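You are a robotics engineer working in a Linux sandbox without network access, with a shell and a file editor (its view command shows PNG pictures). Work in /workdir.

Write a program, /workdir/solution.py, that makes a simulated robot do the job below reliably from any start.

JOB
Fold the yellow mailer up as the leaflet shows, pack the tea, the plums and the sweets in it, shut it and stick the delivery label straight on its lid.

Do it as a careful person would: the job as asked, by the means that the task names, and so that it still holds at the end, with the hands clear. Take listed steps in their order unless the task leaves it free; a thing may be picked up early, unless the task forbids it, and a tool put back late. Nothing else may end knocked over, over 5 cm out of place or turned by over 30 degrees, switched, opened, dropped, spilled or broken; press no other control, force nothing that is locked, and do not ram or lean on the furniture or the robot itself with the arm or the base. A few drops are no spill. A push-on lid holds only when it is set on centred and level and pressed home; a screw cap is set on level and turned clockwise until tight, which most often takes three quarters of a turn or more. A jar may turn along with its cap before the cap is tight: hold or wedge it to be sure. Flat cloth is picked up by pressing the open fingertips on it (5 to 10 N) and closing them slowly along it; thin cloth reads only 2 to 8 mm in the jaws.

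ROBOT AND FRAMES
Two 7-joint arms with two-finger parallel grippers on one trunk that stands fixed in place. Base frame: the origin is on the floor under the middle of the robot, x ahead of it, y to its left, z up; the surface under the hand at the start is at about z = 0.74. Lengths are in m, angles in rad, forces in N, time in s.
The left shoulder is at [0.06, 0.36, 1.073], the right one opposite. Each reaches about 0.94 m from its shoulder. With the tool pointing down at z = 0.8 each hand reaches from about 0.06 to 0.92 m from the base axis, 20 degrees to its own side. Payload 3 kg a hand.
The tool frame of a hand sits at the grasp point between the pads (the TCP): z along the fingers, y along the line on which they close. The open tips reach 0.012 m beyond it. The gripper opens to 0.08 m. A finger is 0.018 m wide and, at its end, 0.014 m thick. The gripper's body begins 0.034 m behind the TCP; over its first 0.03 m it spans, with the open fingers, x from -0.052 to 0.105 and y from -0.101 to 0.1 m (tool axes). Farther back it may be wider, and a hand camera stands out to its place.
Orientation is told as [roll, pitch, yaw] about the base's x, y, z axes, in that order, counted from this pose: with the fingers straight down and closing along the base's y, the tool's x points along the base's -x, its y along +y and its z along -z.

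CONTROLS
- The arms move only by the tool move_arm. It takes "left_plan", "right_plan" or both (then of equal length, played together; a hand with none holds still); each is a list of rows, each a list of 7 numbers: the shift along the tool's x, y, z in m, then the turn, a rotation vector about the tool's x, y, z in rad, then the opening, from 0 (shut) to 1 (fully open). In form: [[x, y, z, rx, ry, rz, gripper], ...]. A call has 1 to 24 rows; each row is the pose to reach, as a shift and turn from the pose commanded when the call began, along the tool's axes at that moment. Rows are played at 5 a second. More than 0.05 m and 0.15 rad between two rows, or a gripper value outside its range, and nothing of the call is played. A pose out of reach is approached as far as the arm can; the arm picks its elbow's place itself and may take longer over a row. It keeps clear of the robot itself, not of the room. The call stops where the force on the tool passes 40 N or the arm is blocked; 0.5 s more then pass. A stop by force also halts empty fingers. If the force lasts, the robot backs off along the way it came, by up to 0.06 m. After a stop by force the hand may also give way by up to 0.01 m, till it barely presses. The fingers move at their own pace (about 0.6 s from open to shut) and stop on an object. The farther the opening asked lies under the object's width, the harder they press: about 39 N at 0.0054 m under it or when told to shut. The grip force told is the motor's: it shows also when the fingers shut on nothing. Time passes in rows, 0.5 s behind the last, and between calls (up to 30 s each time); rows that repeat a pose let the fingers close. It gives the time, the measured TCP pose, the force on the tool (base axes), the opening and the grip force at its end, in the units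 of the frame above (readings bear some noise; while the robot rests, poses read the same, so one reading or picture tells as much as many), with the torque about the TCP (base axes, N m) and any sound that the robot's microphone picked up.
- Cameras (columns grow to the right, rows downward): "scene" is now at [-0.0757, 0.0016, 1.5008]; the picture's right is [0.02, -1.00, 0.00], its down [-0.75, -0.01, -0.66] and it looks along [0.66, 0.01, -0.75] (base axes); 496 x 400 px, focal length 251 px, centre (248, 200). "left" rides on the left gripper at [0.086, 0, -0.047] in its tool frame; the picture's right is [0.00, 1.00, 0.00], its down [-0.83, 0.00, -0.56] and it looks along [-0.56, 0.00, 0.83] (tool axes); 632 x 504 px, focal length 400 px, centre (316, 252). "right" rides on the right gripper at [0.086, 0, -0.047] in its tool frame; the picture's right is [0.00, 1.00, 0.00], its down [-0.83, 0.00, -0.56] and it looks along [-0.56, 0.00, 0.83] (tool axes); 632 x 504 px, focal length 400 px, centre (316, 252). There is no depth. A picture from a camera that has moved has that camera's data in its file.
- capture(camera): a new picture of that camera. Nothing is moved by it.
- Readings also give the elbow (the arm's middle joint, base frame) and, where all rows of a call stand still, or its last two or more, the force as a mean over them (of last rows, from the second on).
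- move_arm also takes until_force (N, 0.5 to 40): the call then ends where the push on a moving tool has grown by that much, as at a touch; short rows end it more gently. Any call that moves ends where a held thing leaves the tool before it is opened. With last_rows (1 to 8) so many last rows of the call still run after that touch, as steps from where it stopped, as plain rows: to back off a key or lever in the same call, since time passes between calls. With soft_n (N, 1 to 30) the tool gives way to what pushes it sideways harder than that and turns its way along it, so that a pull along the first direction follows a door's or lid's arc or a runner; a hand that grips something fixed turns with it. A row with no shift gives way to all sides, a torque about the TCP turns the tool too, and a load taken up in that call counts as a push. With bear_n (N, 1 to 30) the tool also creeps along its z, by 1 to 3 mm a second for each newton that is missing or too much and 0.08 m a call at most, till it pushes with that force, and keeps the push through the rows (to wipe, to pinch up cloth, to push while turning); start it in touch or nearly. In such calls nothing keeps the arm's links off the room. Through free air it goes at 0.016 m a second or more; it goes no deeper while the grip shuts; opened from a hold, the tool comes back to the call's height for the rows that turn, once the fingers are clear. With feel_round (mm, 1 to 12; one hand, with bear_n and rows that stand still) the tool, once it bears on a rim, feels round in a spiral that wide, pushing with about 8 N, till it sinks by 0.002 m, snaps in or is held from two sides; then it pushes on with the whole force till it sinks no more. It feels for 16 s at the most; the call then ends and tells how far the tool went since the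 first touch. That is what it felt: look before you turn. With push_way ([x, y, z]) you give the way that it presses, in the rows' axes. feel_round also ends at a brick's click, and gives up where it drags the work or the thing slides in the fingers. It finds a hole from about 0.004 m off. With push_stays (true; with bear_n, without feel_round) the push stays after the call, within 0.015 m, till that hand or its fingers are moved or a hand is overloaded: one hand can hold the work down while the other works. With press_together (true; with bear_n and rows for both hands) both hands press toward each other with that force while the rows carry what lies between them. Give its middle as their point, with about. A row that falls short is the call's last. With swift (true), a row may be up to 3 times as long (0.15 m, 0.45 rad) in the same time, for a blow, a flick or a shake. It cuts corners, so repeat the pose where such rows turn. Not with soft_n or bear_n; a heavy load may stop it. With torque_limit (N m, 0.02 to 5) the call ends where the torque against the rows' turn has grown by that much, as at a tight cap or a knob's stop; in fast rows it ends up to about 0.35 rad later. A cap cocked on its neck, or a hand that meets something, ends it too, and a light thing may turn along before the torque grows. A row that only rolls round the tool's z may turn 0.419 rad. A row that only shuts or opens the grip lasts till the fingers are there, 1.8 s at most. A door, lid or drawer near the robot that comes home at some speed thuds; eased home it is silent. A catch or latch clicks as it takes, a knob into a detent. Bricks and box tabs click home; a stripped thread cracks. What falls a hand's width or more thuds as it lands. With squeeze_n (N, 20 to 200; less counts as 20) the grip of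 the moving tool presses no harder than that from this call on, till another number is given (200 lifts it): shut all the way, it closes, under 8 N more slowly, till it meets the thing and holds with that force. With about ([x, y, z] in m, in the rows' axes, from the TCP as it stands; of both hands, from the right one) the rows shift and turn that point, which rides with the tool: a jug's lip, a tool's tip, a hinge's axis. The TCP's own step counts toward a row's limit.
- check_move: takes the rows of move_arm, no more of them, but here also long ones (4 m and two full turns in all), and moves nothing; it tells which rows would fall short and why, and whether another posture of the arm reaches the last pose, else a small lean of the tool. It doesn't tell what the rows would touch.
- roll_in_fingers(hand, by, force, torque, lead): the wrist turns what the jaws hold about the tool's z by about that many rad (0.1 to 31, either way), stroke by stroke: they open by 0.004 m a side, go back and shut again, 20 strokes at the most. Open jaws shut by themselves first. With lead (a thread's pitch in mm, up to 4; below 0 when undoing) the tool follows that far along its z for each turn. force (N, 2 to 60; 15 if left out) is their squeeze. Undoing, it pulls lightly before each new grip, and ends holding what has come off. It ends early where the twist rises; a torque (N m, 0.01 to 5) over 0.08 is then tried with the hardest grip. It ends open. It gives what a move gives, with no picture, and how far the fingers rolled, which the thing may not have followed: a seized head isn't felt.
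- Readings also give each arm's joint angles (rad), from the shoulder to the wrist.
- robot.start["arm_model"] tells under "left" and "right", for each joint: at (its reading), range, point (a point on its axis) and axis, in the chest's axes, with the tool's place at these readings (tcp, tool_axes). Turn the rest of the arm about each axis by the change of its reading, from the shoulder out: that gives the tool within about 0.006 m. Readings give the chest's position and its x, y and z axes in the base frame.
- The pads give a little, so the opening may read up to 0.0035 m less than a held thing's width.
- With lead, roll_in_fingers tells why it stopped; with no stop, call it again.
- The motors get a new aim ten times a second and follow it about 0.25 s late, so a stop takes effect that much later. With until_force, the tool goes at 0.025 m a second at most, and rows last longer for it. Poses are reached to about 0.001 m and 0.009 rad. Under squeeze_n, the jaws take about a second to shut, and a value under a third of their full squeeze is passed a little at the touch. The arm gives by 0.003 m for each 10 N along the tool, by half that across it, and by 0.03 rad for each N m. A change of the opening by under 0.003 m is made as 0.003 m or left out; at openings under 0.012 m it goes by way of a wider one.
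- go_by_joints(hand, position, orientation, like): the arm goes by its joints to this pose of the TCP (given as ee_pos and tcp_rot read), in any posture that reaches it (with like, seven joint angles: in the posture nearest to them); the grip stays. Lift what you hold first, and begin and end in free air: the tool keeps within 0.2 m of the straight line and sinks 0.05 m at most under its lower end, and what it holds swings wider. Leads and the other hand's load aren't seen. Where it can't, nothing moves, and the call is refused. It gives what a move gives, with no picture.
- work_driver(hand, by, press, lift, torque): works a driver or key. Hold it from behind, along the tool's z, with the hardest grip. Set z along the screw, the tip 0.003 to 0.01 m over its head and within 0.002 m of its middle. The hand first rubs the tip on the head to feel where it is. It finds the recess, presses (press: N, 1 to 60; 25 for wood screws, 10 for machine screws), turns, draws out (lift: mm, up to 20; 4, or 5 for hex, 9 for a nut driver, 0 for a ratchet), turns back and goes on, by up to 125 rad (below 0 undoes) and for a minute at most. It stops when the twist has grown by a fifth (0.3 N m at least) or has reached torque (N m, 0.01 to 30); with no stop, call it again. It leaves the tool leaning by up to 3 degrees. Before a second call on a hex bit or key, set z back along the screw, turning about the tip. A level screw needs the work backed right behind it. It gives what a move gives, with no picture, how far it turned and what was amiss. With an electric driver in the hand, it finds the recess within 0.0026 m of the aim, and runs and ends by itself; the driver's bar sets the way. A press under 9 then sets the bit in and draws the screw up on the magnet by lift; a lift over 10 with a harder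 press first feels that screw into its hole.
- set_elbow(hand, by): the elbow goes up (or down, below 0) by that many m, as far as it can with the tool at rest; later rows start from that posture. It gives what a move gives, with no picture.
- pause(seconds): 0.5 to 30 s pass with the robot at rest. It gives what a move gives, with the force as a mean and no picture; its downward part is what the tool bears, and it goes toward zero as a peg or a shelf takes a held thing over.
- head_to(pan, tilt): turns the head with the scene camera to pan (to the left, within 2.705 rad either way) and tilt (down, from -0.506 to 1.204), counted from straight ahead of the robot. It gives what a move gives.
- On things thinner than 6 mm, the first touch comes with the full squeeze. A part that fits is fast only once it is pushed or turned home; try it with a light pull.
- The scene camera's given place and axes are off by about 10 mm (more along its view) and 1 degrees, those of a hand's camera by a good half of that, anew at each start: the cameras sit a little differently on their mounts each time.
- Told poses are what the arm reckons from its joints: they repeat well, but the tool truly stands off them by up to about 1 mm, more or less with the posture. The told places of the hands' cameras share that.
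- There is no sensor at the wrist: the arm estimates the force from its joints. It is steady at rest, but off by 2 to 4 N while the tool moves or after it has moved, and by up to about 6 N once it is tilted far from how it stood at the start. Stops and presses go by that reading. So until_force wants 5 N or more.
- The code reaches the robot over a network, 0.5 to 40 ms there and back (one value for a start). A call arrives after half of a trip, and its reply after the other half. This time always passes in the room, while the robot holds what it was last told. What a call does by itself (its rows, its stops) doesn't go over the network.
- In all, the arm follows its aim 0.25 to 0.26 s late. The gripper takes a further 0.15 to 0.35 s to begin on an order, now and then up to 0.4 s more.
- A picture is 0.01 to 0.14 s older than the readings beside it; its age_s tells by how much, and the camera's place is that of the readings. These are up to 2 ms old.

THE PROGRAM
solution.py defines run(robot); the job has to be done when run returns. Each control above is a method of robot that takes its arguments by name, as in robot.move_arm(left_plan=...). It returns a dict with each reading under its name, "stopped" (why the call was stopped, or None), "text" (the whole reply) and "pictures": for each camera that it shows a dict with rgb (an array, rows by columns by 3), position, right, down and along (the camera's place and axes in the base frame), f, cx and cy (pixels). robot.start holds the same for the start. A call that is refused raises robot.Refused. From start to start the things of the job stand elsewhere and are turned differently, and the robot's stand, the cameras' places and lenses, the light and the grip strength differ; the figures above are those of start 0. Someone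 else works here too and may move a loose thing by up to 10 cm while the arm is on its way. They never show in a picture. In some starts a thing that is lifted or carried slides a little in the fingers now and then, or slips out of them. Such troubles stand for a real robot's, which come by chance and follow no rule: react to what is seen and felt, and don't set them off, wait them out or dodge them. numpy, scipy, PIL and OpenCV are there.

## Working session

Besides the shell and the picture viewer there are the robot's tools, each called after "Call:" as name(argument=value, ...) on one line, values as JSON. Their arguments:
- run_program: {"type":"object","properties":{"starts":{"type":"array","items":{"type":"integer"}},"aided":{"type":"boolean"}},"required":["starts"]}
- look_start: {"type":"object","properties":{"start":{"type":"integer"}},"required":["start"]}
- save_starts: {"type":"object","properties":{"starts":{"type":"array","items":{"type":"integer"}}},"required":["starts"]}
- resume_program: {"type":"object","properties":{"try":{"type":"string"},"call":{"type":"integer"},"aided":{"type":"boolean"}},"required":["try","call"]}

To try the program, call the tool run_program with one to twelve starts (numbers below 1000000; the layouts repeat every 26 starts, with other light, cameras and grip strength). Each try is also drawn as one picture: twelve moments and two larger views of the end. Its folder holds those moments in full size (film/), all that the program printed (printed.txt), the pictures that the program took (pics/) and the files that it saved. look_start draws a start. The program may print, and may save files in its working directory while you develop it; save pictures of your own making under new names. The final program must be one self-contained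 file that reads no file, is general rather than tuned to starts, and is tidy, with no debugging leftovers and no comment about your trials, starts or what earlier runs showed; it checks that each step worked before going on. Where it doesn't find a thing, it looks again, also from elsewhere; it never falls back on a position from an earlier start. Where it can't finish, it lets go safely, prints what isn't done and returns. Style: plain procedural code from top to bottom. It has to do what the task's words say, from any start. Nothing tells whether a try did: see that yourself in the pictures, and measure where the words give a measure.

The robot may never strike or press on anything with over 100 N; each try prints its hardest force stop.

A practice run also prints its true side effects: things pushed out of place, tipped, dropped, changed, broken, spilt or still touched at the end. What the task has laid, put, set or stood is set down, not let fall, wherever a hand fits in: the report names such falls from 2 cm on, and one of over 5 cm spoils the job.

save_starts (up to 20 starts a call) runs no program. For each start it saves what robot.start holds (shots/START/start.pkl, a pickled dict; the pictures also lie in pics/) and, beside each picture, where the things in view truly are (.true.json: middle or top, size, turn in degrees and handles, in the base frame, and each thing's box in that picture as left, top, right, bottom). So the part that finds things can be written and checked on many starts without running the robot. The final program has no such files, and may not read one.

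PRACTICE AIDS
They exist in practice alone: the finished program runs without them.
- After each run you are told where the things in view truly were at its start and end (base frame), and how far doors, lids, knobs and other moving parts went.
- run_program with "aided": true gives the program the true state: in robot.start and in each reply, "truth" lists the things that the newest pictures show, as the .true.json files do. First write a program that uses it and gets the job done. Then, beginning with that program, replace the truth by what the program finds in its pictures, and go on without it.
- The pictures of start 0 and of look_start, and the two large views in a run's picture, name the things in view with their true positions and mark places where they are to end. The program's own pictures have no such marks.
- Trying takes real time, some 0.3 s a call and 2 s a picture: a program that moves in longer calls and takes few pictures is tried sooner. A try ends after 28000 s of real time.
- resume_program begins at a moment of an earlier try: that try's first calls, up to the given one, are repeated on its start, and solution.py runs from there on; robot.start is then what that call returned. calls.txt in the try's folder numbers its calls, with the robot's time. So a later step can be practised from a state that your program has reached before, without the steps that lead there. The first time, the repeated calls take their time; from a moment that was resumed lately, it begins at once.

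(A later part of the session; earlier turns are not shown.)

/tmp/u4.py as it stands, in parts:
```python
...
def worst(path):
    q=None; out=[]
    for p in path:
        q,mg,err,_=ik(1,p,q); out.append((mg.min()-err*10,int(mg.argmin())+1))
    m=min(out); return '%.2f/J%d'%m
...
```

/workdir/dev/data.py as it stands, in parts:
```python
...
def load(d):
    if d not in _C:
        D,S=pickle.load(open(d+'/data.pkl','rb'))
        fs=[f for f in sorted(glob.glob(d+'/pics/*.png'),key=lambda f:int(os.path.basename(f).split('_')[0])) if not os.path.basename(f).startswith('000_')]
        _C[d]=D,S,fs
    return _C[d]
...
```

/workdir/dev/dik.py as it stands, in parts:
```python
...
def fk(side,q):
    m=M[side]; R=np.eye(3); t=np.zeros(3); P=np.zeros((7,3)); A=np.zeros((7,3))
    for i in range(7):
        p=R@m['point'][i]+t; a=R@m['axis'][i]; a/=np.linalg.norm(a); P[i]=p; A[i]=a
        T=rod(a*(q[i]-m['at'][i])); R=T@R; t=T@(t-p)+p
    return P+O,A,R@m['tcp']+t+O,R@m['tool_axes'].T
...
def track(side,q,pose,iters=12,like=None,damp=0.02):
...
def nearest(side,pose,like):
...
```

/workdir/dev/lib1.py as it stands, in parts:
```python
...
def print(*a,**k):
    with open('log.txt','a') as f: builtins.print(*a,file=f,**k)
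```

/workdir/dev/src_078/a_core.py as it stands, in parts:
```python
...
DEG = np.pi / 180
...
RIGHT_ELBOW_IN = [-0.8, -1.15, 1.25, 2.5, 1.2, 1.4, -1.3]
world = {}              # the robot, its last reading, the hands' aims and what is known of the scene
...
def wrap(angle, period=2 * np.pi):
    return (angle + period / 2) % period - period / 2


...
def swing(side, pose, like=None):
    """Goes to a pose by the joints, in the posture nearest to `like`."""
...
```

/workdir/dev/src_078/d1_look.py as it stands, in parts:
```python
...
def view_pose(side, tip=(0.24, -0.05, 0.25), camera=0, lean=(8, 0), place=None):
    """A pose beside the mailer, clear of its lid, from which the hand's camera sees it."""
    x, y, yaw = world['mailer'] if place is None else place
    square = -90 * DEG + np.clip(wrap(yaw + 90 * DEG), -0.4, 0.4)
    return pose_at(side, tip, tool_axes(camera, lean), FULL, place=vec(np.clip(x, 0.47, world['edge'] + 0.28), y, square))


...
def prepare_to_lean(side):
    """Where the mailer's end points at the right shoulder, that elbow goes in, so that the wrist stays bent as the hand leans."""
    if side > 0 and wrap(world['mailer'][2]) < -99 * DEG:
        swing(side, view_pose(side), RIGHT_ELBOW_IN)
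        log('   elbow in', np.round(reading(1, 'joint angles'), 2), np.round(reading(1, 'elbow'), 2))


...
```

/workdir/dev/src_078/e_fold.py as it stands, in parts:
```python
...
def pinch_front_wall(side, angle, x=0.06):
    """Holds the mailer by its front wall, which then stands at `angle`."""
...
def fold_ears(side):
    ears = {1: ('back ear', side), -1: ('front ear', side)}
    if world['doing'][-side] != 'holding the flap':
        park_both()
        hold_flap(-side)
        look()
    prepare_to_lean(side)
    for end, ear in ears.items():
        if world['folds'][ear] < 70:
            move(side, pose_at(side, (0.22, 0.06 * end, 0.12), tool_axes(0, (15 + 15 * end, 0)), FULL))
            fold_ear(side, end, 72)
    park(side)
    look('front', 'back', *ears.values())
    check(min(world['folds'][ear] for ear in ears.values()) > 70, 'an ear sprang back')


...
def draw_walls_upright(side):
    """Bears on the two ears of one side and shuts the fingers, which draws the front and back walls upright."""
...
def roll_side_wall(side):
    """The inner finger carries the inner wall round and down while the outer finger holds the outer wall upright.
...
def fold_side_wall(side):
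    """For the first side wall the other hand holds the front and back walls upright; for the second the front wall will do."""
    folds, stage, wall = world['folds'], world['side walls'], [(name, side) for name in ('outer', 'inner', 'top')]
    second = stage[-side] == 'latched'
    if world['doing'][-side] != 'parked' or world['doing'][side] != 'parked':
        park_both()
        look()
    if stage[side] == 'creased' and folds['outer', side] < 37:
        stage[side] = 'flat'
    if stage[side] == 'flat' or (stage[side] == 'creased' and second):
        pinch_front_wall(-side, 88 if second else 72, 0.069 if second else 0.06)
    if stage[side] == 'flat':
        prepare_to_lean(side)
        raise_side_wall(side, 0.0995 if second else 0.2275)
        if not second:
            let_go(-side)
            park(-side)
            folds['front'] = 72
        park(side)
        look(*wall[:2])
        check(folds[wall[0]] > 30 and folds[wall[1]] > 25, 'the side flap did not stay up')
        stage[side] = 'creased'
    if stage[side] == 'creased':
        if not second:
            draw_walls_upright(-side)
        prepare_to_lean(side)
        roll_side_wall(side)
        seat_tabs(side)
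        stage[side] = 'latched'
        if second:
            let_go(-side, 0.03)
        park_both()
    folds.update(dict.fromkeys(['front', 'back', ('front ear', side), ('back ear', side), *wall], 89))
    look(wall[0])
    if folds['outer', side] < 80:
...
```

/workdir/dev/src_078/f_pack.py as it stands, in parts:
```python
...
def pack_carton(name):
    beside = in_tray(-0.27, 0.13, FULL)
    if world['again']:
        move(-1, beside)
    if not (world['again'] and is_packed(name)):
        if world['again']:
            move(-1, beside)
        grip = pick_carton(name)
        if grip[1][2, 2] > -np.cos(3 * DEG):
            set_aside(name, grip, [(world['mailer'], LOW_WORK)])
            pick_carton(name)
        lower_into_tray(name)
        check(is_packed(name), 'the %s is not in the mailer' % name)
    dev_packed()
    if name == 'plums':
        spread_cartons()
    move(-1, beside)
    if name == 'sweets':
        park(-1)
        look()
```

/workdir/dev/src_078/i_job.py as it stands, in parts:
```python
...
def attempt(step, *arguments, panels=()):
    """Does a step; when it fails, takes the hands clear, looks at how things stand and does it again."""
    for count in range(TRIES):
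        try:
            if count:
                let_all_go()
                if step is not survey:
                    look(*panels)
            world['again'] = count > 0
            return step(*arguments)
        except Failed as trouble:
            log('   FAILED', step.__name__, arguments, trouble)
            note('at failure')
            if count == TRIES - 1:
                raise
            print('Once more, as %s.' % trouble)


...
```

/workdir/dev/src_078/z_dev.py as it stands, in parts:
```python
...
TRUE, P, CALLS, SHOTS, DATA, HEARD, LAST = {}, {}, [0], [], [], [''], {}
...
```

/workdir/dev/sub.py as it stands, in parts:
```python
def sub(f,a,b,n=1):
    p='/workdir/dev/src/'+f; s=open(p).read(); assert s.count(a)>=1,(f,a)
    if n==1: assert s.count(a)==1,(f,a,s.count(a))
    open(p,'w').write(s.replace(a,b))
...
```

```bash
cd /workdir && echo == 42; awk '/DONE folding the ears in/{n++} /DONE folding the side walls/{m++} n==2&&m==0' runs/078_start42/log.txt | cut -c1-170 ; echo == 44;  awk '/DONE folding the side walls/{n++} n==1' runs/078_start44/log.txt | cut -c1-170
```

```text
== 42
t358 c193 DONE folding the ears in
t363 c199 LOOK3 fit0.95 at 0.526 0.221 -101 err[-0.0,0.1,-0.4]  || 
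t369 c202 pinched front: M[0,-1,0]t0 front=72 | l[1,-3,0]w3.0 
   elbow in [-0.87 -1.01  1.4   2.27  1.17  1.31 -1.4 ] [-0.05 -0.11  1.25]
t372 c204 tipped: M[-1,-0,0]t6 Lout=3 front=68 | l[1,-4,-2]w3.0 r[-2,-1,0]w79.7 
t379 c207 under: M[-0,1,0]t0 Lout=1 Rtop=4 Rinn=3 Rout=8 front=72 | l[1,-3,1]w3.0 r[0,1,0]w79.9 
t382 c208 flap 42: M[-1,1,0]t0 Rtop=9 Rinn=8 Rout=33 | l[1,-4,2]w3.0 r[-1,0,0]w30.0 
t384 c209 flap up: M[-1,-0,0]t0 Rtop=6 Rinn=6 Rout=28 | l[0,-3,1]w3.0 r[-2,0,1]w15.9 
t387 c211 raised: M[-0,1,0]t0 Rtop=4 Rinn=2 Rout=76 | l[0,-1,2]w3.0 r[0,-2,0]w3.0 
t389 c212 down: M[0,0,0]t0 Rtop=9 Rinn=11 Rout=29 | l[3,-2,1]w3.0 r[-3,0,1]w3.0 
t392 c213 bent: M[0,0,0]t0 Rtop=11 Rinn=83 Rout=13 | l[1,-4,2]w3.0 r[-1,0,2]w3.0 
t399 c215 up: M[-1,1,0]t0 Rtop=1 Rinn=37 Rout=77 | l[0,-3,1]w3.0 r[2,0,-1]w3.0 
t408 c219 flap rest: M[-1,-0,0]t0 Rinn=46 Rout=41 | l[1,-2,-1]w3.0 r[-1,0,-3]w30.0 
t419 c228 LOOK3 fit0.92 at 0.526 0.222 -101 err[0.9,-0.4,-0.3] Rout=41+0 Rinn=46+2 || 
t428 c232 B hover: M[-0,-1,0]t0 | l[0,-2,-2]w79.9 
t436 c238 B bite: M[-0,-1,0]t0 back=85 front=88 | l[-4,-4,16]w38.6 
t442 c241 B hover: M[1,1,-1]t0 back=73 front=76 | l[1,-3,-1]w79.9 
t453 c248 B bite: M[1,2,-1]t0 Lfe=79 Lbe=80 back=89 front=89 | l[0,-2,1]w46.7 
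t455 c249 B hold: M[1,2,-1]t0 front=91 | l[1,-1,21]w44.8 
t455 c251 LOOK2 fit0.93 at 0.529 0.220 -102 err[0.8,0.7,-0.7] front=91+2 back=90+0 || 
   elbow in [-0.87 -1.02  1.4   2.27  1.18  1.31 -1.37] [-0.05 -0.11  1.25]
t462 c253 corner: M[1,-1,1]t0 | l[1,-1,22]w44.8 r[0,0,2]w59.7 
t465 c254 outer up: M[1,-1,1]t0 Rbe=88 Rtop=4 Rinn=60 Rout=76 Rfe=89 | l[1,-1,21]w44.8 r[1,0,0]w59.4 
t468 c255 beside: M[1,-1,1]t0 Rtop=9 Rinn=81 Rout=81 | l[2,-1,21]w44.8 r[2,-1,3]w59.7 
t469 c256 level: M[1,-1,1]t0 Rout=90 | l[1,-1,22]w44.8 r[7,-2,2]w45.9 
t471 c257 t0: M[1,-1,1]t0 Rinn=110 | l[0,-2,22]w44.8 r[6,0,3]w41.0 
t472 c258 z30: M[-1,-0,1]t0 Lfe=82 Lbe=83 Rbe=90 Rinn=140 | l[-2,-3,21]w44.8 r[2,1,6]w25.1 
   STOP 259 stopped in row 4 (right hand): the held thing left the tool; the commanded pose is now the measured one
t482 c264 pinch 0.0941: M[-1,-1,1]t0 Rtop=63 Rinn=116 | l[-1,-2,22]w44.8 r[-2,-1,2]w9.2 
t485 c266 out: M[-1,-1,1]t0 Rtop=62 Rinn=118 | l[-1,-2,22]w44.8 r[-7,1,3]w21.9 
t490 c269 pinch 0.0944: M[-1,-1,1]t0 Rtop=64 Rinn=116 | l[0,-2,22]w44.8 r[-1,0,1]w9.2 
t493 c271 out: M[-1,-1,1]t0 | l[0,-2,22]w44.8 r[-8,1,2]w21.6 
t498 c274 pinch 0.0945: M[-1,-1,1]t0 | l[0,-2,22]w44.8 r[-3,1,2]w9.2 
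t501 c276 out: M[-1,-1,1]t0 | l[0,-2,22]w44.8 r[-10,1,3]w21.9 
t507 c279 pinch 0.0947: M[-0,-1,1]t0 | l[0,-2,22]w44.8 r[-3,1,1]w9.2 
t509 c281 out: M[-0,-1,1]t0 | l[1,-2,22]w44.8 r[-8,1,3]w21.6 
t515 c284 pinch 0.0949: M[-0,-1,1]t0 | l[1,-2,22]w44.8 r[-2,1,1]w9.2 
t518 c286 out: M[-0,-1,1]t0 | l[1,-2,22]w44.8 r[-10,1,3]w21.9 
t523 c289 pinch 0.0947: M[-0,-1,1]t0 | l[1,-2,22]w44.8 r[-1,-1,3]w9.2 
t526 c291 out: M[-0,-1,1]t0 | l[1,-2,22]w45.1 r[-9,1,4]w21.9 
t531 c293 rolled: M[-0,-1,1]t0 Rbe=87 Rtop=38 Rinn=75 Rout=52 | l[1,-2,23]w44.6 r[0,-1,-1]w24.0 
   FAILED fold_side_wall (1,) the tabs did not click home
t531 c294 at failure: M[-0,-1,1]t0 | l[1,-2,23]w44.6 r[0,-1,-1]w24.0 
t544 c303 LOOK3 fit0.86 at 0.529 0.223 -103 err[0.2,-0.3,0.0] front=76+3 back=73-0 Rout=51+28 Rtop=38-38 Rinn=75+55 Lfe=72+11 || Lfe=72 Lbe=77 back=73 Rfe=87 front=76
t553 c307 B hover: M[2,-1,-0]t0 | l[0,-4,-1]w79.7 
t561 c313 B bite: M[2,-2,-0]t0 Lfe=70 back=92 front=92 | l[-2,0,16]w41.0 
t567 c316 B hover: M[3,-2,-1]t0 back=73 front=76 | l[0,-2,-2]w79.9 
t578 c323 B bite: M[3,-1,-1]t0 back=89 front=86 | l[-1,-2,2]w47.3 
t580 c324 B hold: M[3,-1,-1]t0 | l[-2,-2,21]w45.9 
t580 c326 LOOK2 fit0.75 at 0.528 0.220 -104 err[-0.1,-1.5,0.4] front=88+14 back=90+1 Rout=51+27 Rtop=38-38 Rinn=75+55 Lfe=69+15 Lbe=77+7 || 
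   elbow in [-0.84 -1.03  1.39  2.29  1.18  1.31 -1.35] [-0.06 -0.11  1.25]
t586 c328 corner: M[-1,-0,-0]t0 | l[-1,-2,21]w45.9 r[0,1,2]w59.9 
t590 c329 outer up: M[-1,-0,-0]t0 | l[-2,-2,21]w45.9 r[0,0,2]w59.9 
t591 c330 beside: M[-1,-0,-0]t0 Rout=70 | l[-2,-3,21]w45.9 r[1,0,2]w60.2 
t593 c331 level: M[-1,-0,-0]t0 Rbe=90 Rout=89 Rfe=90 | l[-2,-3,22]w45.9 r[2,-1,0]w45.6 
t595 c332 t0: M[-1,-0,-0]t0 Rtop=40 Rinn=82 | l[-1,-3,22]w45.9 r[1,1,1]w40.8 
   STOP 333 stopped in row 6 (right hand): the held thing left the tool; the commanded pose is now the measured one
t597 c334 z30: M[-1,-0,-0]t0 Rtop=51 Rinn=106 | l[-1,-4,23]w45.9 r[1,0,2]w24.8 
t606 c339 pinch 0.0938: M[-1,-0,-0]t0 Lfe=68 Rtop=64 Rinn=115 | l[-1,-4,22]w45.9 r[-3,0,1]w9.2 
t608 c341 out: M[-1,-0,-0]t0 Rtop=62 Rinn=117 | l[-1,-4,22]w45.9 r[-9,1,3]w21.6 
t613 c343 rolled: M[-1,-0,-0]t0 Rtop=79 Rinn=100 | l[-1,-3,22]w45.6 r[0,1,-2]w23.5 click, click
t625 c351 LOOK3 fit0.93 at 0.528 0.220 -104 err[1.1,0.1,0.1] Rout=90+0 Rtop=79+9 Rinn=100-11 Lfe=66+18 Lbe=75+9 || Lfe=66 Lbe=75 front=88
== 44
t535 c295 DONE folding the side walls
t540 c298 pinched front: M[1,-1,0]t0 | r[3,0,-1]w3.0 
t542 c299 tipped: M[1,-1,0]t6 | r[-1,2,-3]w3.0 
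t549 c302 under: M[-0,0,0]t0 Ltop=4 Linn=3 Lout=8 | l[-1,0,-2]w80.0 r[1,1,0]w3.0 
t552 c303 flap 42: M[-0,0,0]t1 Ltop=12 Linn=10 Lout=29 | l[-2,0,-3]w30.5 r[2,0,1]w3.0 
t554 c304 flap up: M[-0,0,-1]t0 Ltop=6 Linn=6 Lfe=81 | l[1,-1,0]w16.5 r[1,1,2]w3.0 
t557 c306 raised: M[1,0,-1]t1 Ltop=4 Linn=3 Lout=75 Lfe=88 | l[0,0,-1]w3.0 r[0,0,1]w3.0 
t559 c307 down: M[-0,0,0]t0 Ltop=9 Linn=11 Lout=29 Lfe=81 | l[4,0,0]w2.7 r[-3,1,3]w3.0 
t562 c308 bent: M[-0,0,-1]t0 Lbe=82 Ltop=11 Linn=84 Lout=12 | l[-2,2,0]w2.7 r[-2,2,0]w3.0 
t569 c310 up: M[1,0,-1]t0 Ltop=1 Linn=38 Lout=76 Lfe=88 | l[-3,3,-4]w3.0 r[2,1,1]w3.0 
t578 c314 flap rest: M[-0,0,0]t0 Linn=46 Lout=41 Lfe=84 | l[-1,0,-2]w29.7 r[0,1,2]w3.0 
t583 c318 LOOK2 fit0.98 at 0.554 0.140 -90 err[1.9,-0.9,-0.2] Rtop=79+10 Rinn=100-11 Lout=41-2 Linn=46+6 || Lbe=84
t587 c319 corner: M[0,-2,0]t0 | l[2,0,0]w60.0 r[1,1,3]w3.0 
t591 c320 outer up: M[0,-1,-1]t0 Lbe=88 Linn=59 Lout=76 Lfe=88 | l[-1,-1,-1]w60.0 r[0,1,3]w3.0 
t593 c321 beside: M[0,-2,0]t0 Linn=81 Lout=80 | l[-2,-1,0]w60.0 r[2,1,2]w3.0 
t594 c322 level: M[0,-1,-1]t0 Lbe=90 Linn=84 Lout=90 Lfe=90 | l[-2,-2,-1]w45.5 r[1,2,1]w3.0 
t596 c323 t0: M[0,-2,0]t0 Linn=112 | l[0,0,0]w40.5 r[2,0,3]w3.0 
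t598 c324 z30: M[1,-2,-1]t0 Linn=140 | l[2,0,4]w25.3 r[5,-1,3]w3.0 
   STOP 326 stopped in row 3 (left hand): the held thing left the tool; the commanded pose is now the measured one
   STOP 328 stopped in row 4 (left hand): the held thing left the tool; the commanded pose is now the measured one
t609 c331 pinch 0.0950: M[-1,-2,0]t0 Linn=121 | l[-4,1,4]w9.0 r[4,0,1]w3.0 
t612 c333 out: M[-3,-2,0]t0 | l[5,0,4]w20.3 r[-2,3,-1]w3.0 
t617 c336 pinch 0.0954: M[-1,-1,0]t0 Linn=115 | l[-5,0,2]w9.0 r[4,2,-1]w3.0 
t621 c338 out: M[-3,-2,0]t0 Linn=117 | l[4,-1,3]w20.5 r[-2,2,0]w3.0 
t626 c341 pinch 0.0960: M[-2,-2,0]t0 Linn=115 | l[-4,0,1]w9.0 r[3,1,-2]w3.0 
t629 c343 out: M[-3,-2,0]t0 Linn=117 | l[5,-1,5]w20.5 r[-3,2,-2]w3.0 
t634 c346 pinch 0.0958: M[-2,-1,0]t0 Linn=115 | l[-3,0,-1]w9.0 r[2,2,-1]w3.0 
t637 c348 out: M[-3,-2,0]t0 Linn=116 | l[4,1,3]w20.5 r[-3,3,-1]w3.0 
t643 c351 pinch 0.0960: M[-2,-2,0]t0 Linn=114 | l[-2,1,-1]w9.0 r[2,1,-1]w3.0 
t646 c353 out: M[-3,-2,0]t0 Linn=116 | l[5,-1,2]w20.5 r[-3,3,-1]w3.0 
t651 c356 pinch 0.0961: M[-2,-1,0]t0 Linn=114 | l[-4,0,1]w9.0 r[3,2,-1]w3.0 
t654 c358 out: M[-3,-2,0]t0 Linn=116 | l[6,-2,3]w20.5 r[-3,3,-2]w3.0 
t659 c360 rolled: M[-2,-1,0]t0 Lbe=86 Linn=75 Lout=52 Lfe=85 | l[0,0,-1]w24.0 r[1,2,-1]w3.0 
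   FAILED fold_side_wall (-1,) the tabs did not click home
t659 c361 at failure: M[-2,-2,0]t0 | l[0,0,-1]w24.0 r[1,2,-1]w3.0 
t670 c371 LOOK3 fit0.87 at 0.554 0.141 -90 err[1.2,0.1,0.1] front=88+7 back=89+1 Rtop=79+10 Rinn=100-11 Lout=52+4 Ltop=40-40 Linn=75+37 || Ltop=40
t676 c374 pinched front: M[-1,-1,-0]t0 | r[-1,3,0]w3.0 
t680 c375 corner: M[-1,-1,-0]t0 | l[0,0,-1]w60.0 r[-1,2,-1]w3.0 
t684 c376 outer up: M[-1,-1,-0]t0 | l[0,-1,0]w60.0 r[-1,2,-2]w3.0 
t685 c377 beside: M[-1,-1,-0]t0 Lbe=88 Lout=72 Lfe=88 | l[-2,0,0]w60.0 r[0,1,-1]w3.0 
t686 c378 level: M[0,-1,-0]t0 Lbe=90 Lout=90 Lfe=90 | l[-2,-1,-2]w45.5 r[3,0,-2]w3.0 
t688 c379 t0: M[0,-1,-0]t0 Ltop=42 Linn=82 | l[-4,1,-4]w40.3 r[3,-2,1]w3.0 
t690 c380 z30: M[1,-1,-0]t0 Ltop=52 Linn=103 | l[-3,0,1]w25.5 r[6,1,1]w3.0 
   STOP 381 stopped in row 4 (left hand): the held thing left the tool; the commanded pose is now the measured one
t699 c386 pinch 0.0942: M[0,-1,-0]t0 Ltop=66 Linn=114 | l[-2,-1,-1]w9.0 r[2,2,-1]w3.0 
t702 c388 out: M[-1,-1,-0]t0 Ltop=62 Linn=117 | l[4,2,2]w21.0 r[-3,4,-1]w3.0 
t707 c390 rolled: M[0,-1,-0]t0 Ltop=87 Linn=92 | l[-1,0,-2]w24.0 r[1,2,-3]w3.0 click, click
t717 c399 LOOK3 fit0.92 at 0.554 0.141 -90 err[0.7,0.3,0.5] Rtop=79+10 Rinn=100-11 Lout=90+1 || front=89
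```

```bash
cd /workdir && grep -n -B14 -A12 "STOP 90 " runs/078_start29/log.txt | cut -c1-170; sed -n '84,92p' runs/078_start29/calls.txt | cut -c1-200;  grep -n -B12 -A8 "STOP 124 " runs/078_start30/log.txt | cut -c1-170; sed -n '118,126p' runs/078_start30/calls.txt | cut -c1-200
```

```text
11-    plums at [-143. -176.   11.] tilt 0 err [-0.9 -0.1] 0.8
12-    plums at [-143. -176.   11.] tilt 0 err [-0.9  0.3] 0.4
13-t32 c26 gripped plums: M[0,-1,-0]t0 | l[-1,0,1]w39.8 
14-    sweets at [-269. -115.    9.] tilt 0 err [ 0.  -1.4] 0.8
15-    sweets at [-269. -115.    9.] tilt 0 err [ 1.1 -1.5] 0.5
16-t61 c40 gripped sweets: M[0,-1,-0]t0 | l[-1,1,1]w39.4 
17-   TEXT 54 left hand out of reach, approached as far as the arm can: row 2 (row 2: the arm would meet the robot's body; short by 0.025 m and 0.0 rad)
18-t102 c61 LOOK3 fit0.89 at 0.336 0.082 -90 err[1.2,-0.6,0.5] rock=0-0 || 
19-t120 c68 edge 18: M[0,2,-1]t16 back=16 Lout=2 front=5 | l[-3,-3,22]w49.6 r[1,-2,0]w79.9 
20-t122 c69 edge 36: M[0,11,0]t34 back=34 | l[-3,-3,23]w49.6 r[1,-3,2]w79.9 
21-t124 c70 edge 54: M[1,23,0]t52 back=52 | l[-3,-2,23]w49.6 r[1,-2,0]w67.7 
22-t146 c81 LOOK3 fit0.93 at 0.337 0.081 -90 err[0.9,0.2,0.7] back=19+1 rock=19+2 || back=19 front=1
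23-t146 c81 DONE creasing the back wall
24-t158 c87 LOOK2 fit0.89 at 0.337 0.081 -90 err[0.7,0.0,0.5]  || Lout=1
25:   STOP 90 stopped in row 9 (left hand): the force on the tool passed its limit at 50 N (the readings are from after the 
26-   FAILED raise_front_wall () stopped in row 9 (left hand): the force on the tool passed its limit at 50 N (the readings are from after the stop); the commanded pose i
27-t165 c91 at failure: M[0,2,1]t2 front=7 | l[0,2,6]w59.8 r[0,-1,1]w78.9 
28-t176 c100 LOOK3 fit0.86 at 0.341 0.080 -88 err[1.0,0.1,0.4] front=1-3 back=20+1 rock=0+1 || front=1
29-t186 c106 LOOK2 fit0.88 at 0.341 0.080 -88 err[0.6,-0.0,0.3]  || 
30-t194 c109 edge 24: M[-0,0,1]t0 front=21 | l[-3,-2,26]w59.8 r[2,-4,-3]w79.2 
31-t196 c110 edge 78: M[0,1,1]t0 front=73 | l[-3,-2,26]w59.8 r[0,-3,-1]w33.7 
32-t198 c111 edge 132: M[0,1,1]t0 front=129 | l[-2,-2,26]w59.8 r[0,-3,5]w29.9 
33-t219 c117 LOOK2 fit0.97 at 0.343 0.080 -87 err[0.9,-0.7,-0.0] front=77+3 || front=77
34-t225 c120 pinched front: M[-1,-1,0]t0 front=81 | l[-2,0,25]w59.8 r[2,-2,2]w2.7 
35-t234 c126 LOOK2 fit0.94 at 0.434 0.122 -90 err[0.4,0.0,0.6]  || front=79
36-t249 c136 LOOK2 fit0.96 at 0.434 0.122 -90 err[0.6,-0.1,0.6] front=77+3 || front=77
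37-t249 c136 DONE raising the front wall
84 155.4 s move_arm
85 157.6 s move_arm
86 157.6 s capture
87 157.6 s capture
88 160.7 s move_arm
89 162.6 s move_arm
90 164.7 s move_arm
91 164.7 s capture
92 165.8 s move_arm
24-t93 c66 LOOK3 fit0.85 at 0.381 0.141 -100 err[1.3,-0.2,0.1] back=-0-0 rock=0-0 || 
25-    sweets at [-339.    3.    9.] tilt 0 err [ 0.1 -1. ] -0.0
26-    sweets at [-339.    3.    9.] tilt 0 err [ 0.2 -1.1] -0.6
27-t103 c73 gripped sweets: M[-0,-1,-0]t0 | l[0,-1,0]w39.4 
28-t136 c94 LOOK3 fit0.89 at 0.390 0.116 -90 err[1.0,0.7,-0.1] rock=0-0 || 
29-t153 c101 edge 18: M[1,2,0]t15 back=15 Lout=2 front=5 | l[-5,-3,21]w50.6 r[5,-4,-4]w80.0 
30-t155 c102 edge 36: M[1,10,0]t33 back=33 | l[-5,-2,21]w50.6 r[3,-4,-2]w80.0 
31-t158 c103 edge 54: M[2,23,0]t52 back=51 | l[-5,-2,21]w50.6 r[2,-2,-4]w67.6 
32-t181 c114 LOOK3 fit0.89 at 0.392 0.116 -90 err[0.9,-0.3,0.1] back=19+0 rock=19+0 || back=19 front=1
33-t181 c114 DONE creasing the back wall
34-t192 c120 LOOK2 fit0.86 at 0.391 0.116 -90 err[1.3,-0.1,-0.0]  || Lout=1
35-t200 c123 edge 24: M[1,1,0]t0 front=21 | l[-6,-6,28]w59.2 r[3,-3,-5]w79.3 
36:   STOP 124 stopped in row 5 (left hand): the force on the tool passed its limit at 42 N (the readings are from after the 
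37-   FAILED raise_front_wall () stopped in row 5 (left hand): the force on the tool passed its limit at 42 N (the readings are from after the stop); the commanded pose i
38-t202 c125 at failure: M[1,5,2]t2 front=37 | l[-4,2,7]w58.9 r[4,-2,-2]w67.7 
39-t214 c134 LOOK3 fit0.89 at 0.398 0.115 -87 err[0.3,-0.5,-0.3] front=22-2 back=20+0 rock=0+0 || front=22
40-t234 c148 LOOK3 fit0.88 at 0.390 0.121 -90 err[0.8,-0.2,0.1] rock=0-0 || back=20
41-t244 c154 LOOK2 fit0.86 at 0.390 0.121 -90 err[1.2,-0.4,0.0]  || 
42-t251 c157 edge 24: M[-0,-1,-0]t0 front=25 | l[-5,-4,26]w61.3 r[3,-1,-3]w79.6 
43-t254 c158 edge 78: M[1,-0,-0]t0 front=75 | l[-4,-3,26]w61.4 r[4,-4,-3]w33.7 
44-t256 c159 edge 132: M[1,-0,1]t0 front=130 | l[-3,-3,28]w61.4 r[4,-4,2]w29.9 
118 192.0 s move_arm
119 192.0 s capture
120 192.0 s capture
121 195.1 s move_arm
122 197.8 s move_arm
123 200.1 s move_arm
124 201.6 s move_arm
125 201.7 s capture
126 203.6 s move_arm
```

```bash
cd /workdir && cat dev/dik.py; grep -h "elbow in" runs/078_start*/log.txt; cat runs/078_start43/log.txt | head -50 | cut -c1-150
```

```text
# differential-IK replay of mock poses: python3 dev/dik.py LAYOUT...
import pickle,sys,numpy as np,cv2
AM=pickle.load(open('/workdir/shots/7/start.pkl','rb'))['arm_model']
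M={s:{k:np.array(v) for k,v in AM[h].items()} for s,h in((1,'right'),(-1,'left'))}
O=np.array([0,0,1.073])
def rod(v): return cv2.Rodrigues(np.asarray(v,float))[0]
def fk(side,q):
    m=M[side]; R=np.eye(3); t=np.zeros(3); P=np.zeros((7,3)); A=np.zeros((7,3))
    for i in range(7):
        p=R@m['point'][i]+t; a=R@m['axis'][i]; a/=np.linalg.norm(a); P[i]=p; A[i]=a
        T=rod(a*(q[i]-m['at'][i])); R=T@R; t=T@(t-p)+p
    return P+O,A,R@m['tcp']+t+O,R@m['tool_axes'].T
def err_jac(side,q,pose):
    P,A,t,R=fk(side,q)
    e=np.r_[pose[0]-t,0.3*cv2.Rodrigues(pose[1]@R.T)[0].ravel()]
    return e,np.vstack([np.cross(A,t-P).T,0.3*A.T]),P
def track(side,q,pose,iters=12,like=None,damp=0.02):
    rg=M[side]['range']
    for it in range(iters):
        e,J,P=err_jac(side,q,pose)
        if np.linalg.norm(e)<2e-4 and like is None: break
        e=e*min(1,0.03/(np.linalg.norm(e)+1e-9))
        free=np.ones(7)
        for _ in range(3):
            Jf=J*free; Ji=Jf.T@np.linalg.inv(Jf@Jf.T+damp**2*np.eye(6)); dq=Ji@e
            if like is not None: dq+=0.3*(np.diag(free)-np.linalg.pinv(Jf)@Jf)@(like-q)
            bad=((q+dq<rg[:,0])|(q+dq>rg[:,1]))&(free>0)
            if not bad.any(): break
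            free[bad]=0
        q=np.clip(q+dq,rg[:,0],rg[:,1])
    e,J,P=err_jac(side,q,pose)
    return q,np.linalg.norm(e),P
def nearest(side,pose,like):
    like=np.array(like,float); best=None
    for d in (0,1.5,-1.5):
        q=like.copy(); q[6]=np.clip(q[6]+d,*M[side]['range'][6])
        q,e,P=track(side,q,pose,80,like); q,e,P=track(side,q,pose,30)
        c=np.linalg.norm(q-like)+1000*max(e-0.001,0)
        if best is None or c<best[0]: best=c,q,e,P
        if e<0.001: break
    return best[1:]
def replay(n,show=None):
    Q=pickle.load(open(f'/tmp/mock/poses{n}.pkl','rb')); st=pickle.load(open(f'/workdir/shots/{n}/start.pkl','rb'))
    q={1:np.array(st['right_joint angles']),-1:np.array(st['left_joint angles'])}; worst={}
    for i,r in enumerate(Q):
        for s in r['moving']:
            q[s],e,P=nearest(s,r['pose'][s],r['like']) if r['kind']=='joints' else track(s,q[s],r['pose'][s])
            rg=M[s]['range']; mg=np.minimum(q[s]-rg[:,0],rg[:,1]-q[s]); key=('LR'[s>0],[f for f in r['stack'] if f not in('<listcomp>','swing','bend','carry')][0])
            if show and show in r['stack'] and s>0: print(i,key,np.round(q[s],2),np.round(P[3],2),round(e,4))
            v=mg.min()-e*20
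            if key not in worst or v<worst[key][0]: worst[key]=(v,int(mg.argmin())+1,e,q[s][4])
    print(n,' '.join(f"{k[0]}:{k[1]}(J{v[1]} {v[0]:.2f} J5={v[3]:.1f})" for k,v in worst.items() if v[0]<0.06),flush=True)
if __name__=='__main__':
    import os
    for a in sys.argv[1:]: replay(int(a),os.environ.get('SHOW'))
   elbow in [-0.74 -1.06  1.31  2.41  1.18  1.32 -1.32] [-0.08 -0.12  1.25]
   elbow in [-0.74 -1.06  1.32  2.41  1.18  1.31 -1.32] [-0.08 -0.12  1.25]
   elbow in [-0.75 -1.06  1.31  2.41  1.18  1.32 -1.33] [-0.08 -0.12  1.25]
   elbow in [-0.79 -1.09  1.41  2.25  1.22  1.33 -1.09] [-0.07 -0.11  1.23]
   elbow in [-0.8  -1.09  1.41  2.24  1.22  1.33 -1.09] [-0.07 -0.11  1.23]
   elbow in [-0.8  -1.09  1.41  2.24  1.22  1.33 -1.09] [-0.07 -0.11  1.23]
   elbow in [-0.86 -1.01  1.4   2.28  1.18  1.31 -1.39] [-0.05 -0.11  1.25]
   elbow in [-0.87 -1.01  1.4   2.27  1.17  1.31 -1.4 ] [-0.05 -0.11  1.25]
   elbow in [-0.87 -1.02  1.4   2.27  1.18  1.31 -1.37] [-0.05 -0.11  1.25]
   elbow in [-0.84 -1.03  1.39  2.29  1.18  1.31 -1.35] [-0.06 -0.11  1.25]
   elbow in [-0.68 -1.16  1.43  2.16  1.26  1.36 -0.89] [-0.11 -0.12  1.21]
   elbow in [-0.71 -1.17  1.26  2.49  1.22  1.39 -1.28] [-0.1  -0.12  1.22]
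   elbow in [-0.68 -1.09  1.26  2.5   1.18  1.32 -1.26] [-0.1  -0.13  1.24]
   elbow in [-0.72 -1.17  1.26  2.49  1.22  1.39 -1.29] [-0.1  -0.12  1.22]
survey [[285, 281], [306, 297], [315, 280], [252, 241], [254, 244], [286, 253], [283, 267], [320, 295], [319, 305]] [array([-1.9,  4.9, -9.9, -2.3,  6
label [ 0.4223 -0.1045 -2.1124] (0.06312216073274612, 0.06964199244976044) [[54, 54]] 1.6558326
t22 edge 0.2378 mailer [0.3988 0.1527 4.5132] leaflet [ 0.8628 -0.085   0.9328  0.385 ] bare 1813
    tea at [-360.   73.   12.] tilt 0 err [-8.4 -9.4] 8.6
    plums at [-347.  -82.   11.] tilt 0 err [ -6.1 -10.4] -3.7
    sweets at [-277.  187.    9.] tilt 0 err [-11.7  -8.2] -32.9
   label err [-0.7 -0.5] -0.0
t22 c19 DONE finding the things
plan 24.96 1 1 [  0.337   0.21  -90.   ] [   0.45    0.3  -102.  ] [   0.45    0.32 -114.  ]
t22 c19 DONE choosing where to work
    tea at [-360.   73.   12.] tilt 0 err [-1.7 -1.2] 0.2
    tea at [-360.   73.   12.] tilt 0 err [-1.5 -1.2] 0.3
t30 c26 gripped tea: M[-2,1,-1]t0 | l[1,1,0]w42.5 
    plums at [-347.  -82.   11.] tilt 0 err [-1.8 -2. ] 0.1
    plums at [-347.  -82.   11.] tilt 0 err [-1.9 -2.1] 0.1
t53 c40 gripped plums: M[-2,1,-1]t0 | l[0,1,0]w38.7 
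    sweets at [-277.  187.    9.] tilt 0 err [-1.5 -1.5] -0.0
    sweets at [-277.  187.    9.] tilt 0 err [-0.7 -1.8] 0.6
    sweets at [-277.  187.    9.] tilt 0 err [-0.3 -2.1] 0.6
t76 c56 gripped sweets: M[-2,1,-1]t0 | l[2,0,1]w39.5 
t118 c78 LOOK3 fit0.88 at 0.328 0.217 -91 err[-1.0,-1.5,0.6] rock=0+0 || 
t141 c92 LOOK3 fit0.87 at 0.340 0.211 -90 err[-1.7,-1.4,-0.0] rock=0-0 || 
t158 c99 edge 18: M[-1,4,0]t15 back=15 front=5 Lout=2 | l[-3,-1,22]w49.0 r[2,-3,-1]w80.0 
t160 c100 edge 36: M[-1,12,0]t33 back=33 | l[-3,0,22]w49.0 r[0,-2,0]w80.0 
t163 c101 edge 54: M[-0,25,0]t51 back=51 | l[-2,0,23]w49.0 r[2,-2,-1]w68.0 
t186 c112 LOOK3 fit0.92 at 0.341 0.211 -90 err[-1.6,-1.6,0.1] back=19+1 rock=19+1 || back=19 front=1 Lout=1
t186 c112 DONE creasing the back wall
t197 c118 LOOK2 fit0.88 at 0.340 0.211 -90 err[-1.3,-1.7,0.0]  || 
t204 c121 edge 24: M[-2,2,-0]t0 front=20 | l[-3,-3,27]w60.0 r[2,-4,-3]w80.0 
t206 c122 edge 78: M[-1,2,-0]t0 front=74 | l[-2,-2,26]w60.0 r[0,-3,-1]w33.3 
t209 c123 edge 132: M[-1,2,-0]t0 front=128 | l[-2,-2,27]w60.0 r[1,-2,4]w30.5 
t230 c129 LOOK2 fit0.97 at 0.341 0.210 -90 err[-0.8,-1.5,0.5] front=76+3 || front=76
t235 c132 pinched front: M[-2,1,-0]t0 front=78 | l[-2,-2,27]w60.0 r[0,1,0]w3.0 
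t245 c138 LOOK2 fit0.88 at 0.451 0.302 -102 err[-1.8,-1.5,0.2]  || 
t260 c148 LOOK2 fit0.96 at 0.450 0.302 -102 err[-0.8,-1.2,0.3] front=76+2 || front=76
t260 c148 DONE raising the front wall
t267 c151 wing: M[-1,1,-0]t0 back=49 Rwin=3 lid=7 | l[3,-4,24]w80.0 r[-1,2,0]w69.5 
t270 c152 wing: M[-1,1,-0]t0 lid=8 | l[3,-4,24]w80.0 r[-1,1,1]w41.5 
t273 c153 wing: M[-1,1,-0]t0 Rwin=6 | l[3,-4,24]w80.0 r[0,1,1]w41.3 
t293 c159 LOOK2 fit0.96 at 0.450 0.302 -102 err[-1.4,-1.4,0.3] back=74+1 lid=1-0 || back=74 Rwin=2 lid=1
t298 c162 pinched front: M[-2,1,-0]t0 | l[3,-5,25]w80.0 r[-1,1,1]w3.0 
t304 c168 LOOK2 fit0.87 at 0.451 0.321 -114 err[-0.9,-0.9,-0.1]  || back=71 front=78
t318 c178 LOOK2 fit0.97 at 0.452 0.321 -114 err[-2.0,-0.5,0.0] front=76+3 || front=76 Lout=-1
t318 c178 DONE raising the back wall
   elbow in [-0.68 -1.16  1.43  2.16  1.26  1.36 -0.89] [-0.11 -0.12  1.21]
t328 c182 ear 30: M[-1,2,-0]t0 Rbe=28 | l[4,-6,25]w80.0 r[1,0,2]w75.2 
t330 c183 ear 90: M[-2,1,-0]t0 Rbe=85 | l[4,-5,25]w80.0 r[1,0,0]w40.0 
t332 c184 ear over: M[-2,1,-0]t0 Rbe=158 back=62 | l[4,-6,25]w80.0 r[1,0,1]w40.0 
t337 c186 ear rest: M[-2,1,-0]t0 Rbe=85 | l[4,-5,25]w80.0 r[0,-1,1]w49.8 
t344 c189 ear 30: M[-2,3,-0]t0 Rfe=24 | l[4,-5,25]w80.0 r[1,0,1]w40.0 
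```

View /workdir/runs/078_start29/film.png

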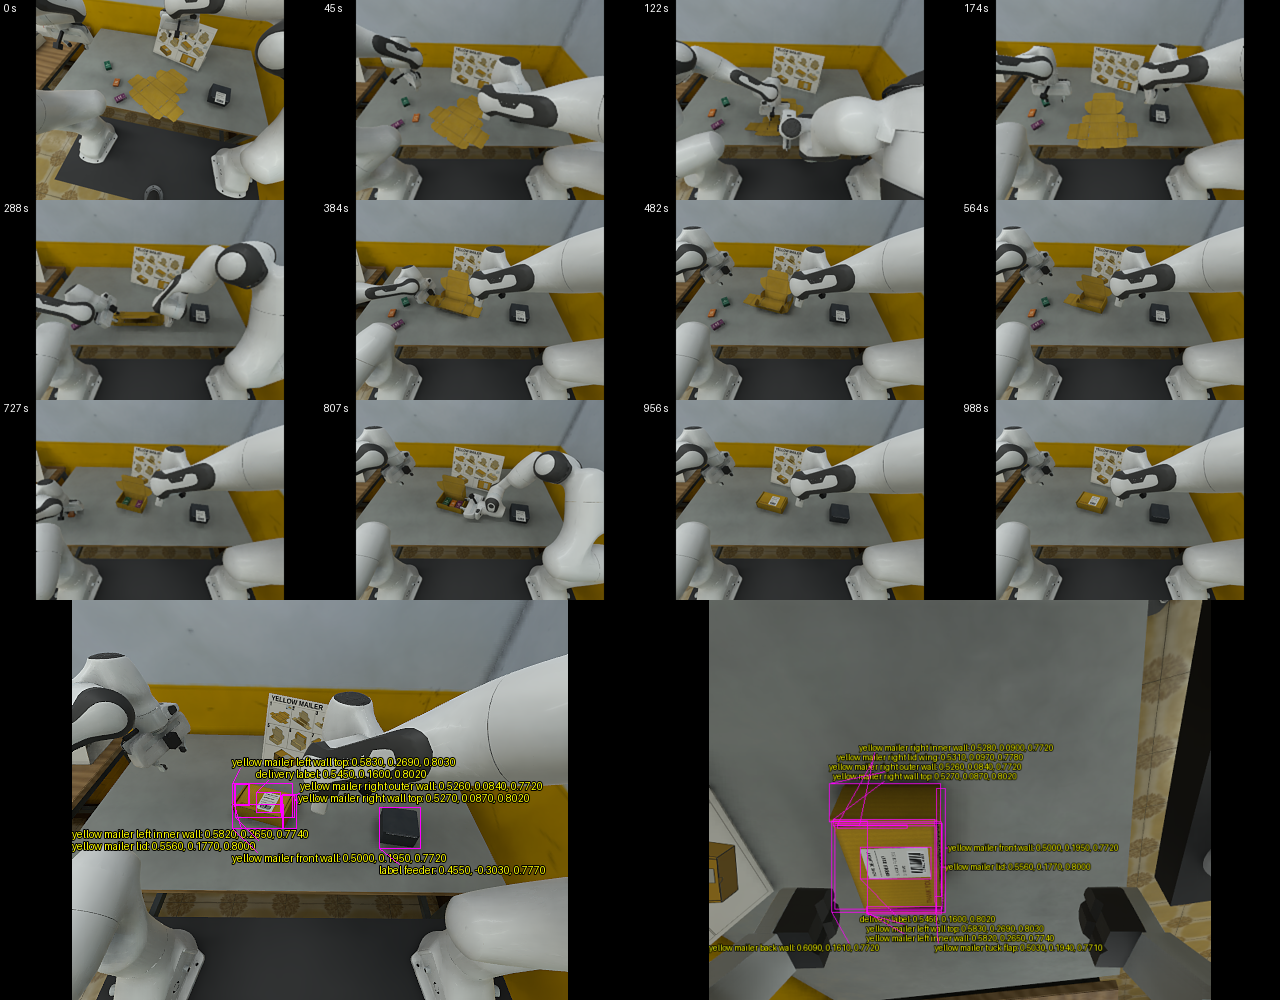

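```bash
cd /workdir && python3 - <<'E'
exec(open('dev/sub.py').read())
sub('d1_look.py','''    if side > 0 and wrap(world['mailer'][2]) < -99 * DEG:
        swing(side, view_pose(side), RIGHT_ELBOW_IN)
''','''    if side > 0 and wrap(world['mailer'][2]) < -99 * DEG and world['failures'] != 2:
        swing(side, view_pose(side), RIGHT_ELBOW_IN)
        world['doing'][side] = 'parked'
''')
sub('e_fold.py','''    if stage[side] == 'flat' or (stage[side] == 'creased' and second):
        pinch_front_wall(-side, 88 if second else 72, 0.069 if second else 0.06)
    if stage[side] == 'flat':
        prepare_to_lean(side)
        raise_side_wall''','''    if stage[side] == 'flat' or (stage[side] == 'creased' and second):
        prepare_to_lean(side)
        pinch_front_wall(-side, 88 if second else 72, 0.069 if second else 0.06)
    if stage[side] == 'flat':
        raise_side_wall''')
sub('e_fold.py','''            draw_walls_upright(-side)
        prepare_to_lean(side)
        roll_side_wall(side)''','''            prepare_to_lean(side)
            draw_walls_upright(-side)
        roll_side_wall(side)''')
sub('i_job.py',"world['again'] = count > 0","world['failures'] = count")
sub('f_pack.py',"world['again']","world['failures']",3)
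sub('h_label.py',"world['again']","world['failures']")
E
grep -n "again'" dev/src/*.py dev/mock.py
cat > /tmp/near.py <<'E'
import sys; sys.path.insert(0,'/workdir/dev')
from dik import *
def seg(P,t): 
    pts=[P[1],P[3],P[4],P[6],t]
    return np.vstack([np.linspace(a,b,8) for a,b in zip(pts,pts[1:])])[:-4]
for n in map(int,sys.argv[1:]):
    Q=pickle.load(open(f'/tmp/mock/poses{n}.pkl','rb')); st=pickle.load(open(f'/workdir/shots/{n}/start.pkl','rb'))
    q={1:np.array(st['right_joint angles']),-1:np.array(st['left_joint angles'])}; worst={}
    for i,r in enumerate(Q):
        for s in r['moving']:
            q[s],e,P=nearest(s,r['pose'][s],r['like']) if r['kind']=='joints' else track(s,q[s],r['pose'][s])
        S=[seg(fk(s,q[s])[0],fk(s,q[s])[2]) for s in (1,-1)]
        D=np.linalg.norm(S[0][:,None]-S[1],axis=2); k=np.unravel_index(D.argmin(),D.shape)
        key=[f for f in r['stack'] if f not in('<listcomp>','swing','bend','carry','through')][0]
        if key not in worst or D.min()<worst[key][0]: worst[key]=(D.min(),k)
    print(n,' '.join(f"{k}({v[0]:.2f} {v[1][0]},{v[1][1]})" for k,v in worst.items() if v[0]<0.24),flush=True)
E
dev/all.sh 17 3 4 16; python3 /tmp/near.py 17 3 4 16
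```

```text
Not done: shutting the lid and all that follows it, as the tuck flap was not gripped.
17 R:bear_down(J5 0.05 J5=2.8) R:hold_ridge(J5 0.01 J5=2.9)
3 R:pinch_front_wall(J6 0.00 J5=0.8) R:slide_mailer(J6 0.03 J5=0.8) L:crease_tuck(J5 0.00 J5=-2.9) 
4 L:crease_tuck(J5 -0.38 J5=-2.8)
16 R:sweep_wing(J6 0.04 J5=0.9) L:crease_tuck(J5 0.04 J5=-2.8)
17 park(0.19 27,27) let_go(0.20 27,27) drag_mailer(0.24 27,27) lift_front_edge(0.16 27,26) draw_back(0.19 27,27) pinch_front_wall(0.19 27,27) bend_flap(0.17 23,23) roll_side_wall(0.17 27,27) seat_tabs(0.19 27,26) lower_into_tray(0.24 27,22) let_all_go(0.23 27,27)
3 park(0.19 27,27) let_go(0.20 27,27) drag_mailer(0.24 27,27) lift_front_edge(0.16 27,26) draw_back(0.18 27,27) pinch_front_wall(0.19 27,27) bend_flap(0.17 23,23) roll_side_wall(0.17 27,27) seat_tabs(0.19 27,26) crease_tuck(0.22 27,27) tuck_lid_in(0.18 27,27) press_lid_home(0.18 27,27)
4 park(0.19 27,27) let_go(0.20 27,27) drag_mailer(0.24 27,27) lift_front_edge(0.16 27,26) draw_back(0.18 27,27) pinch_front_wall(0.19 27,27) bend_flap(0.17 23,23) roll_side_wall(0.17 27,27) seat_tabs(0.19 27,26) lower_into_tray(0.24 27,23) crease_tuck(0.23 27,27) tuck_lid_in(0.18 27,27) press_lid_home(0.18 27,27)
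16 park(0.19 27,27) let_go(0.20 27,27) drag_mailer(0.24 27,27) lift_front_edge(0.16 27,26) draw_back(0.18 27,27) pinch_front_wall(0.19 27,27) bend_flap(0.17 23,23) roll_side_wall(0.17 27,27) seat_tabs(0.19 27,26) lower_into_tray(0.24 27,23) crease_tuck(0.22 27,27) tuck_lid_in(0.18 27,27) press_lid_home(0.18 27,27)
```

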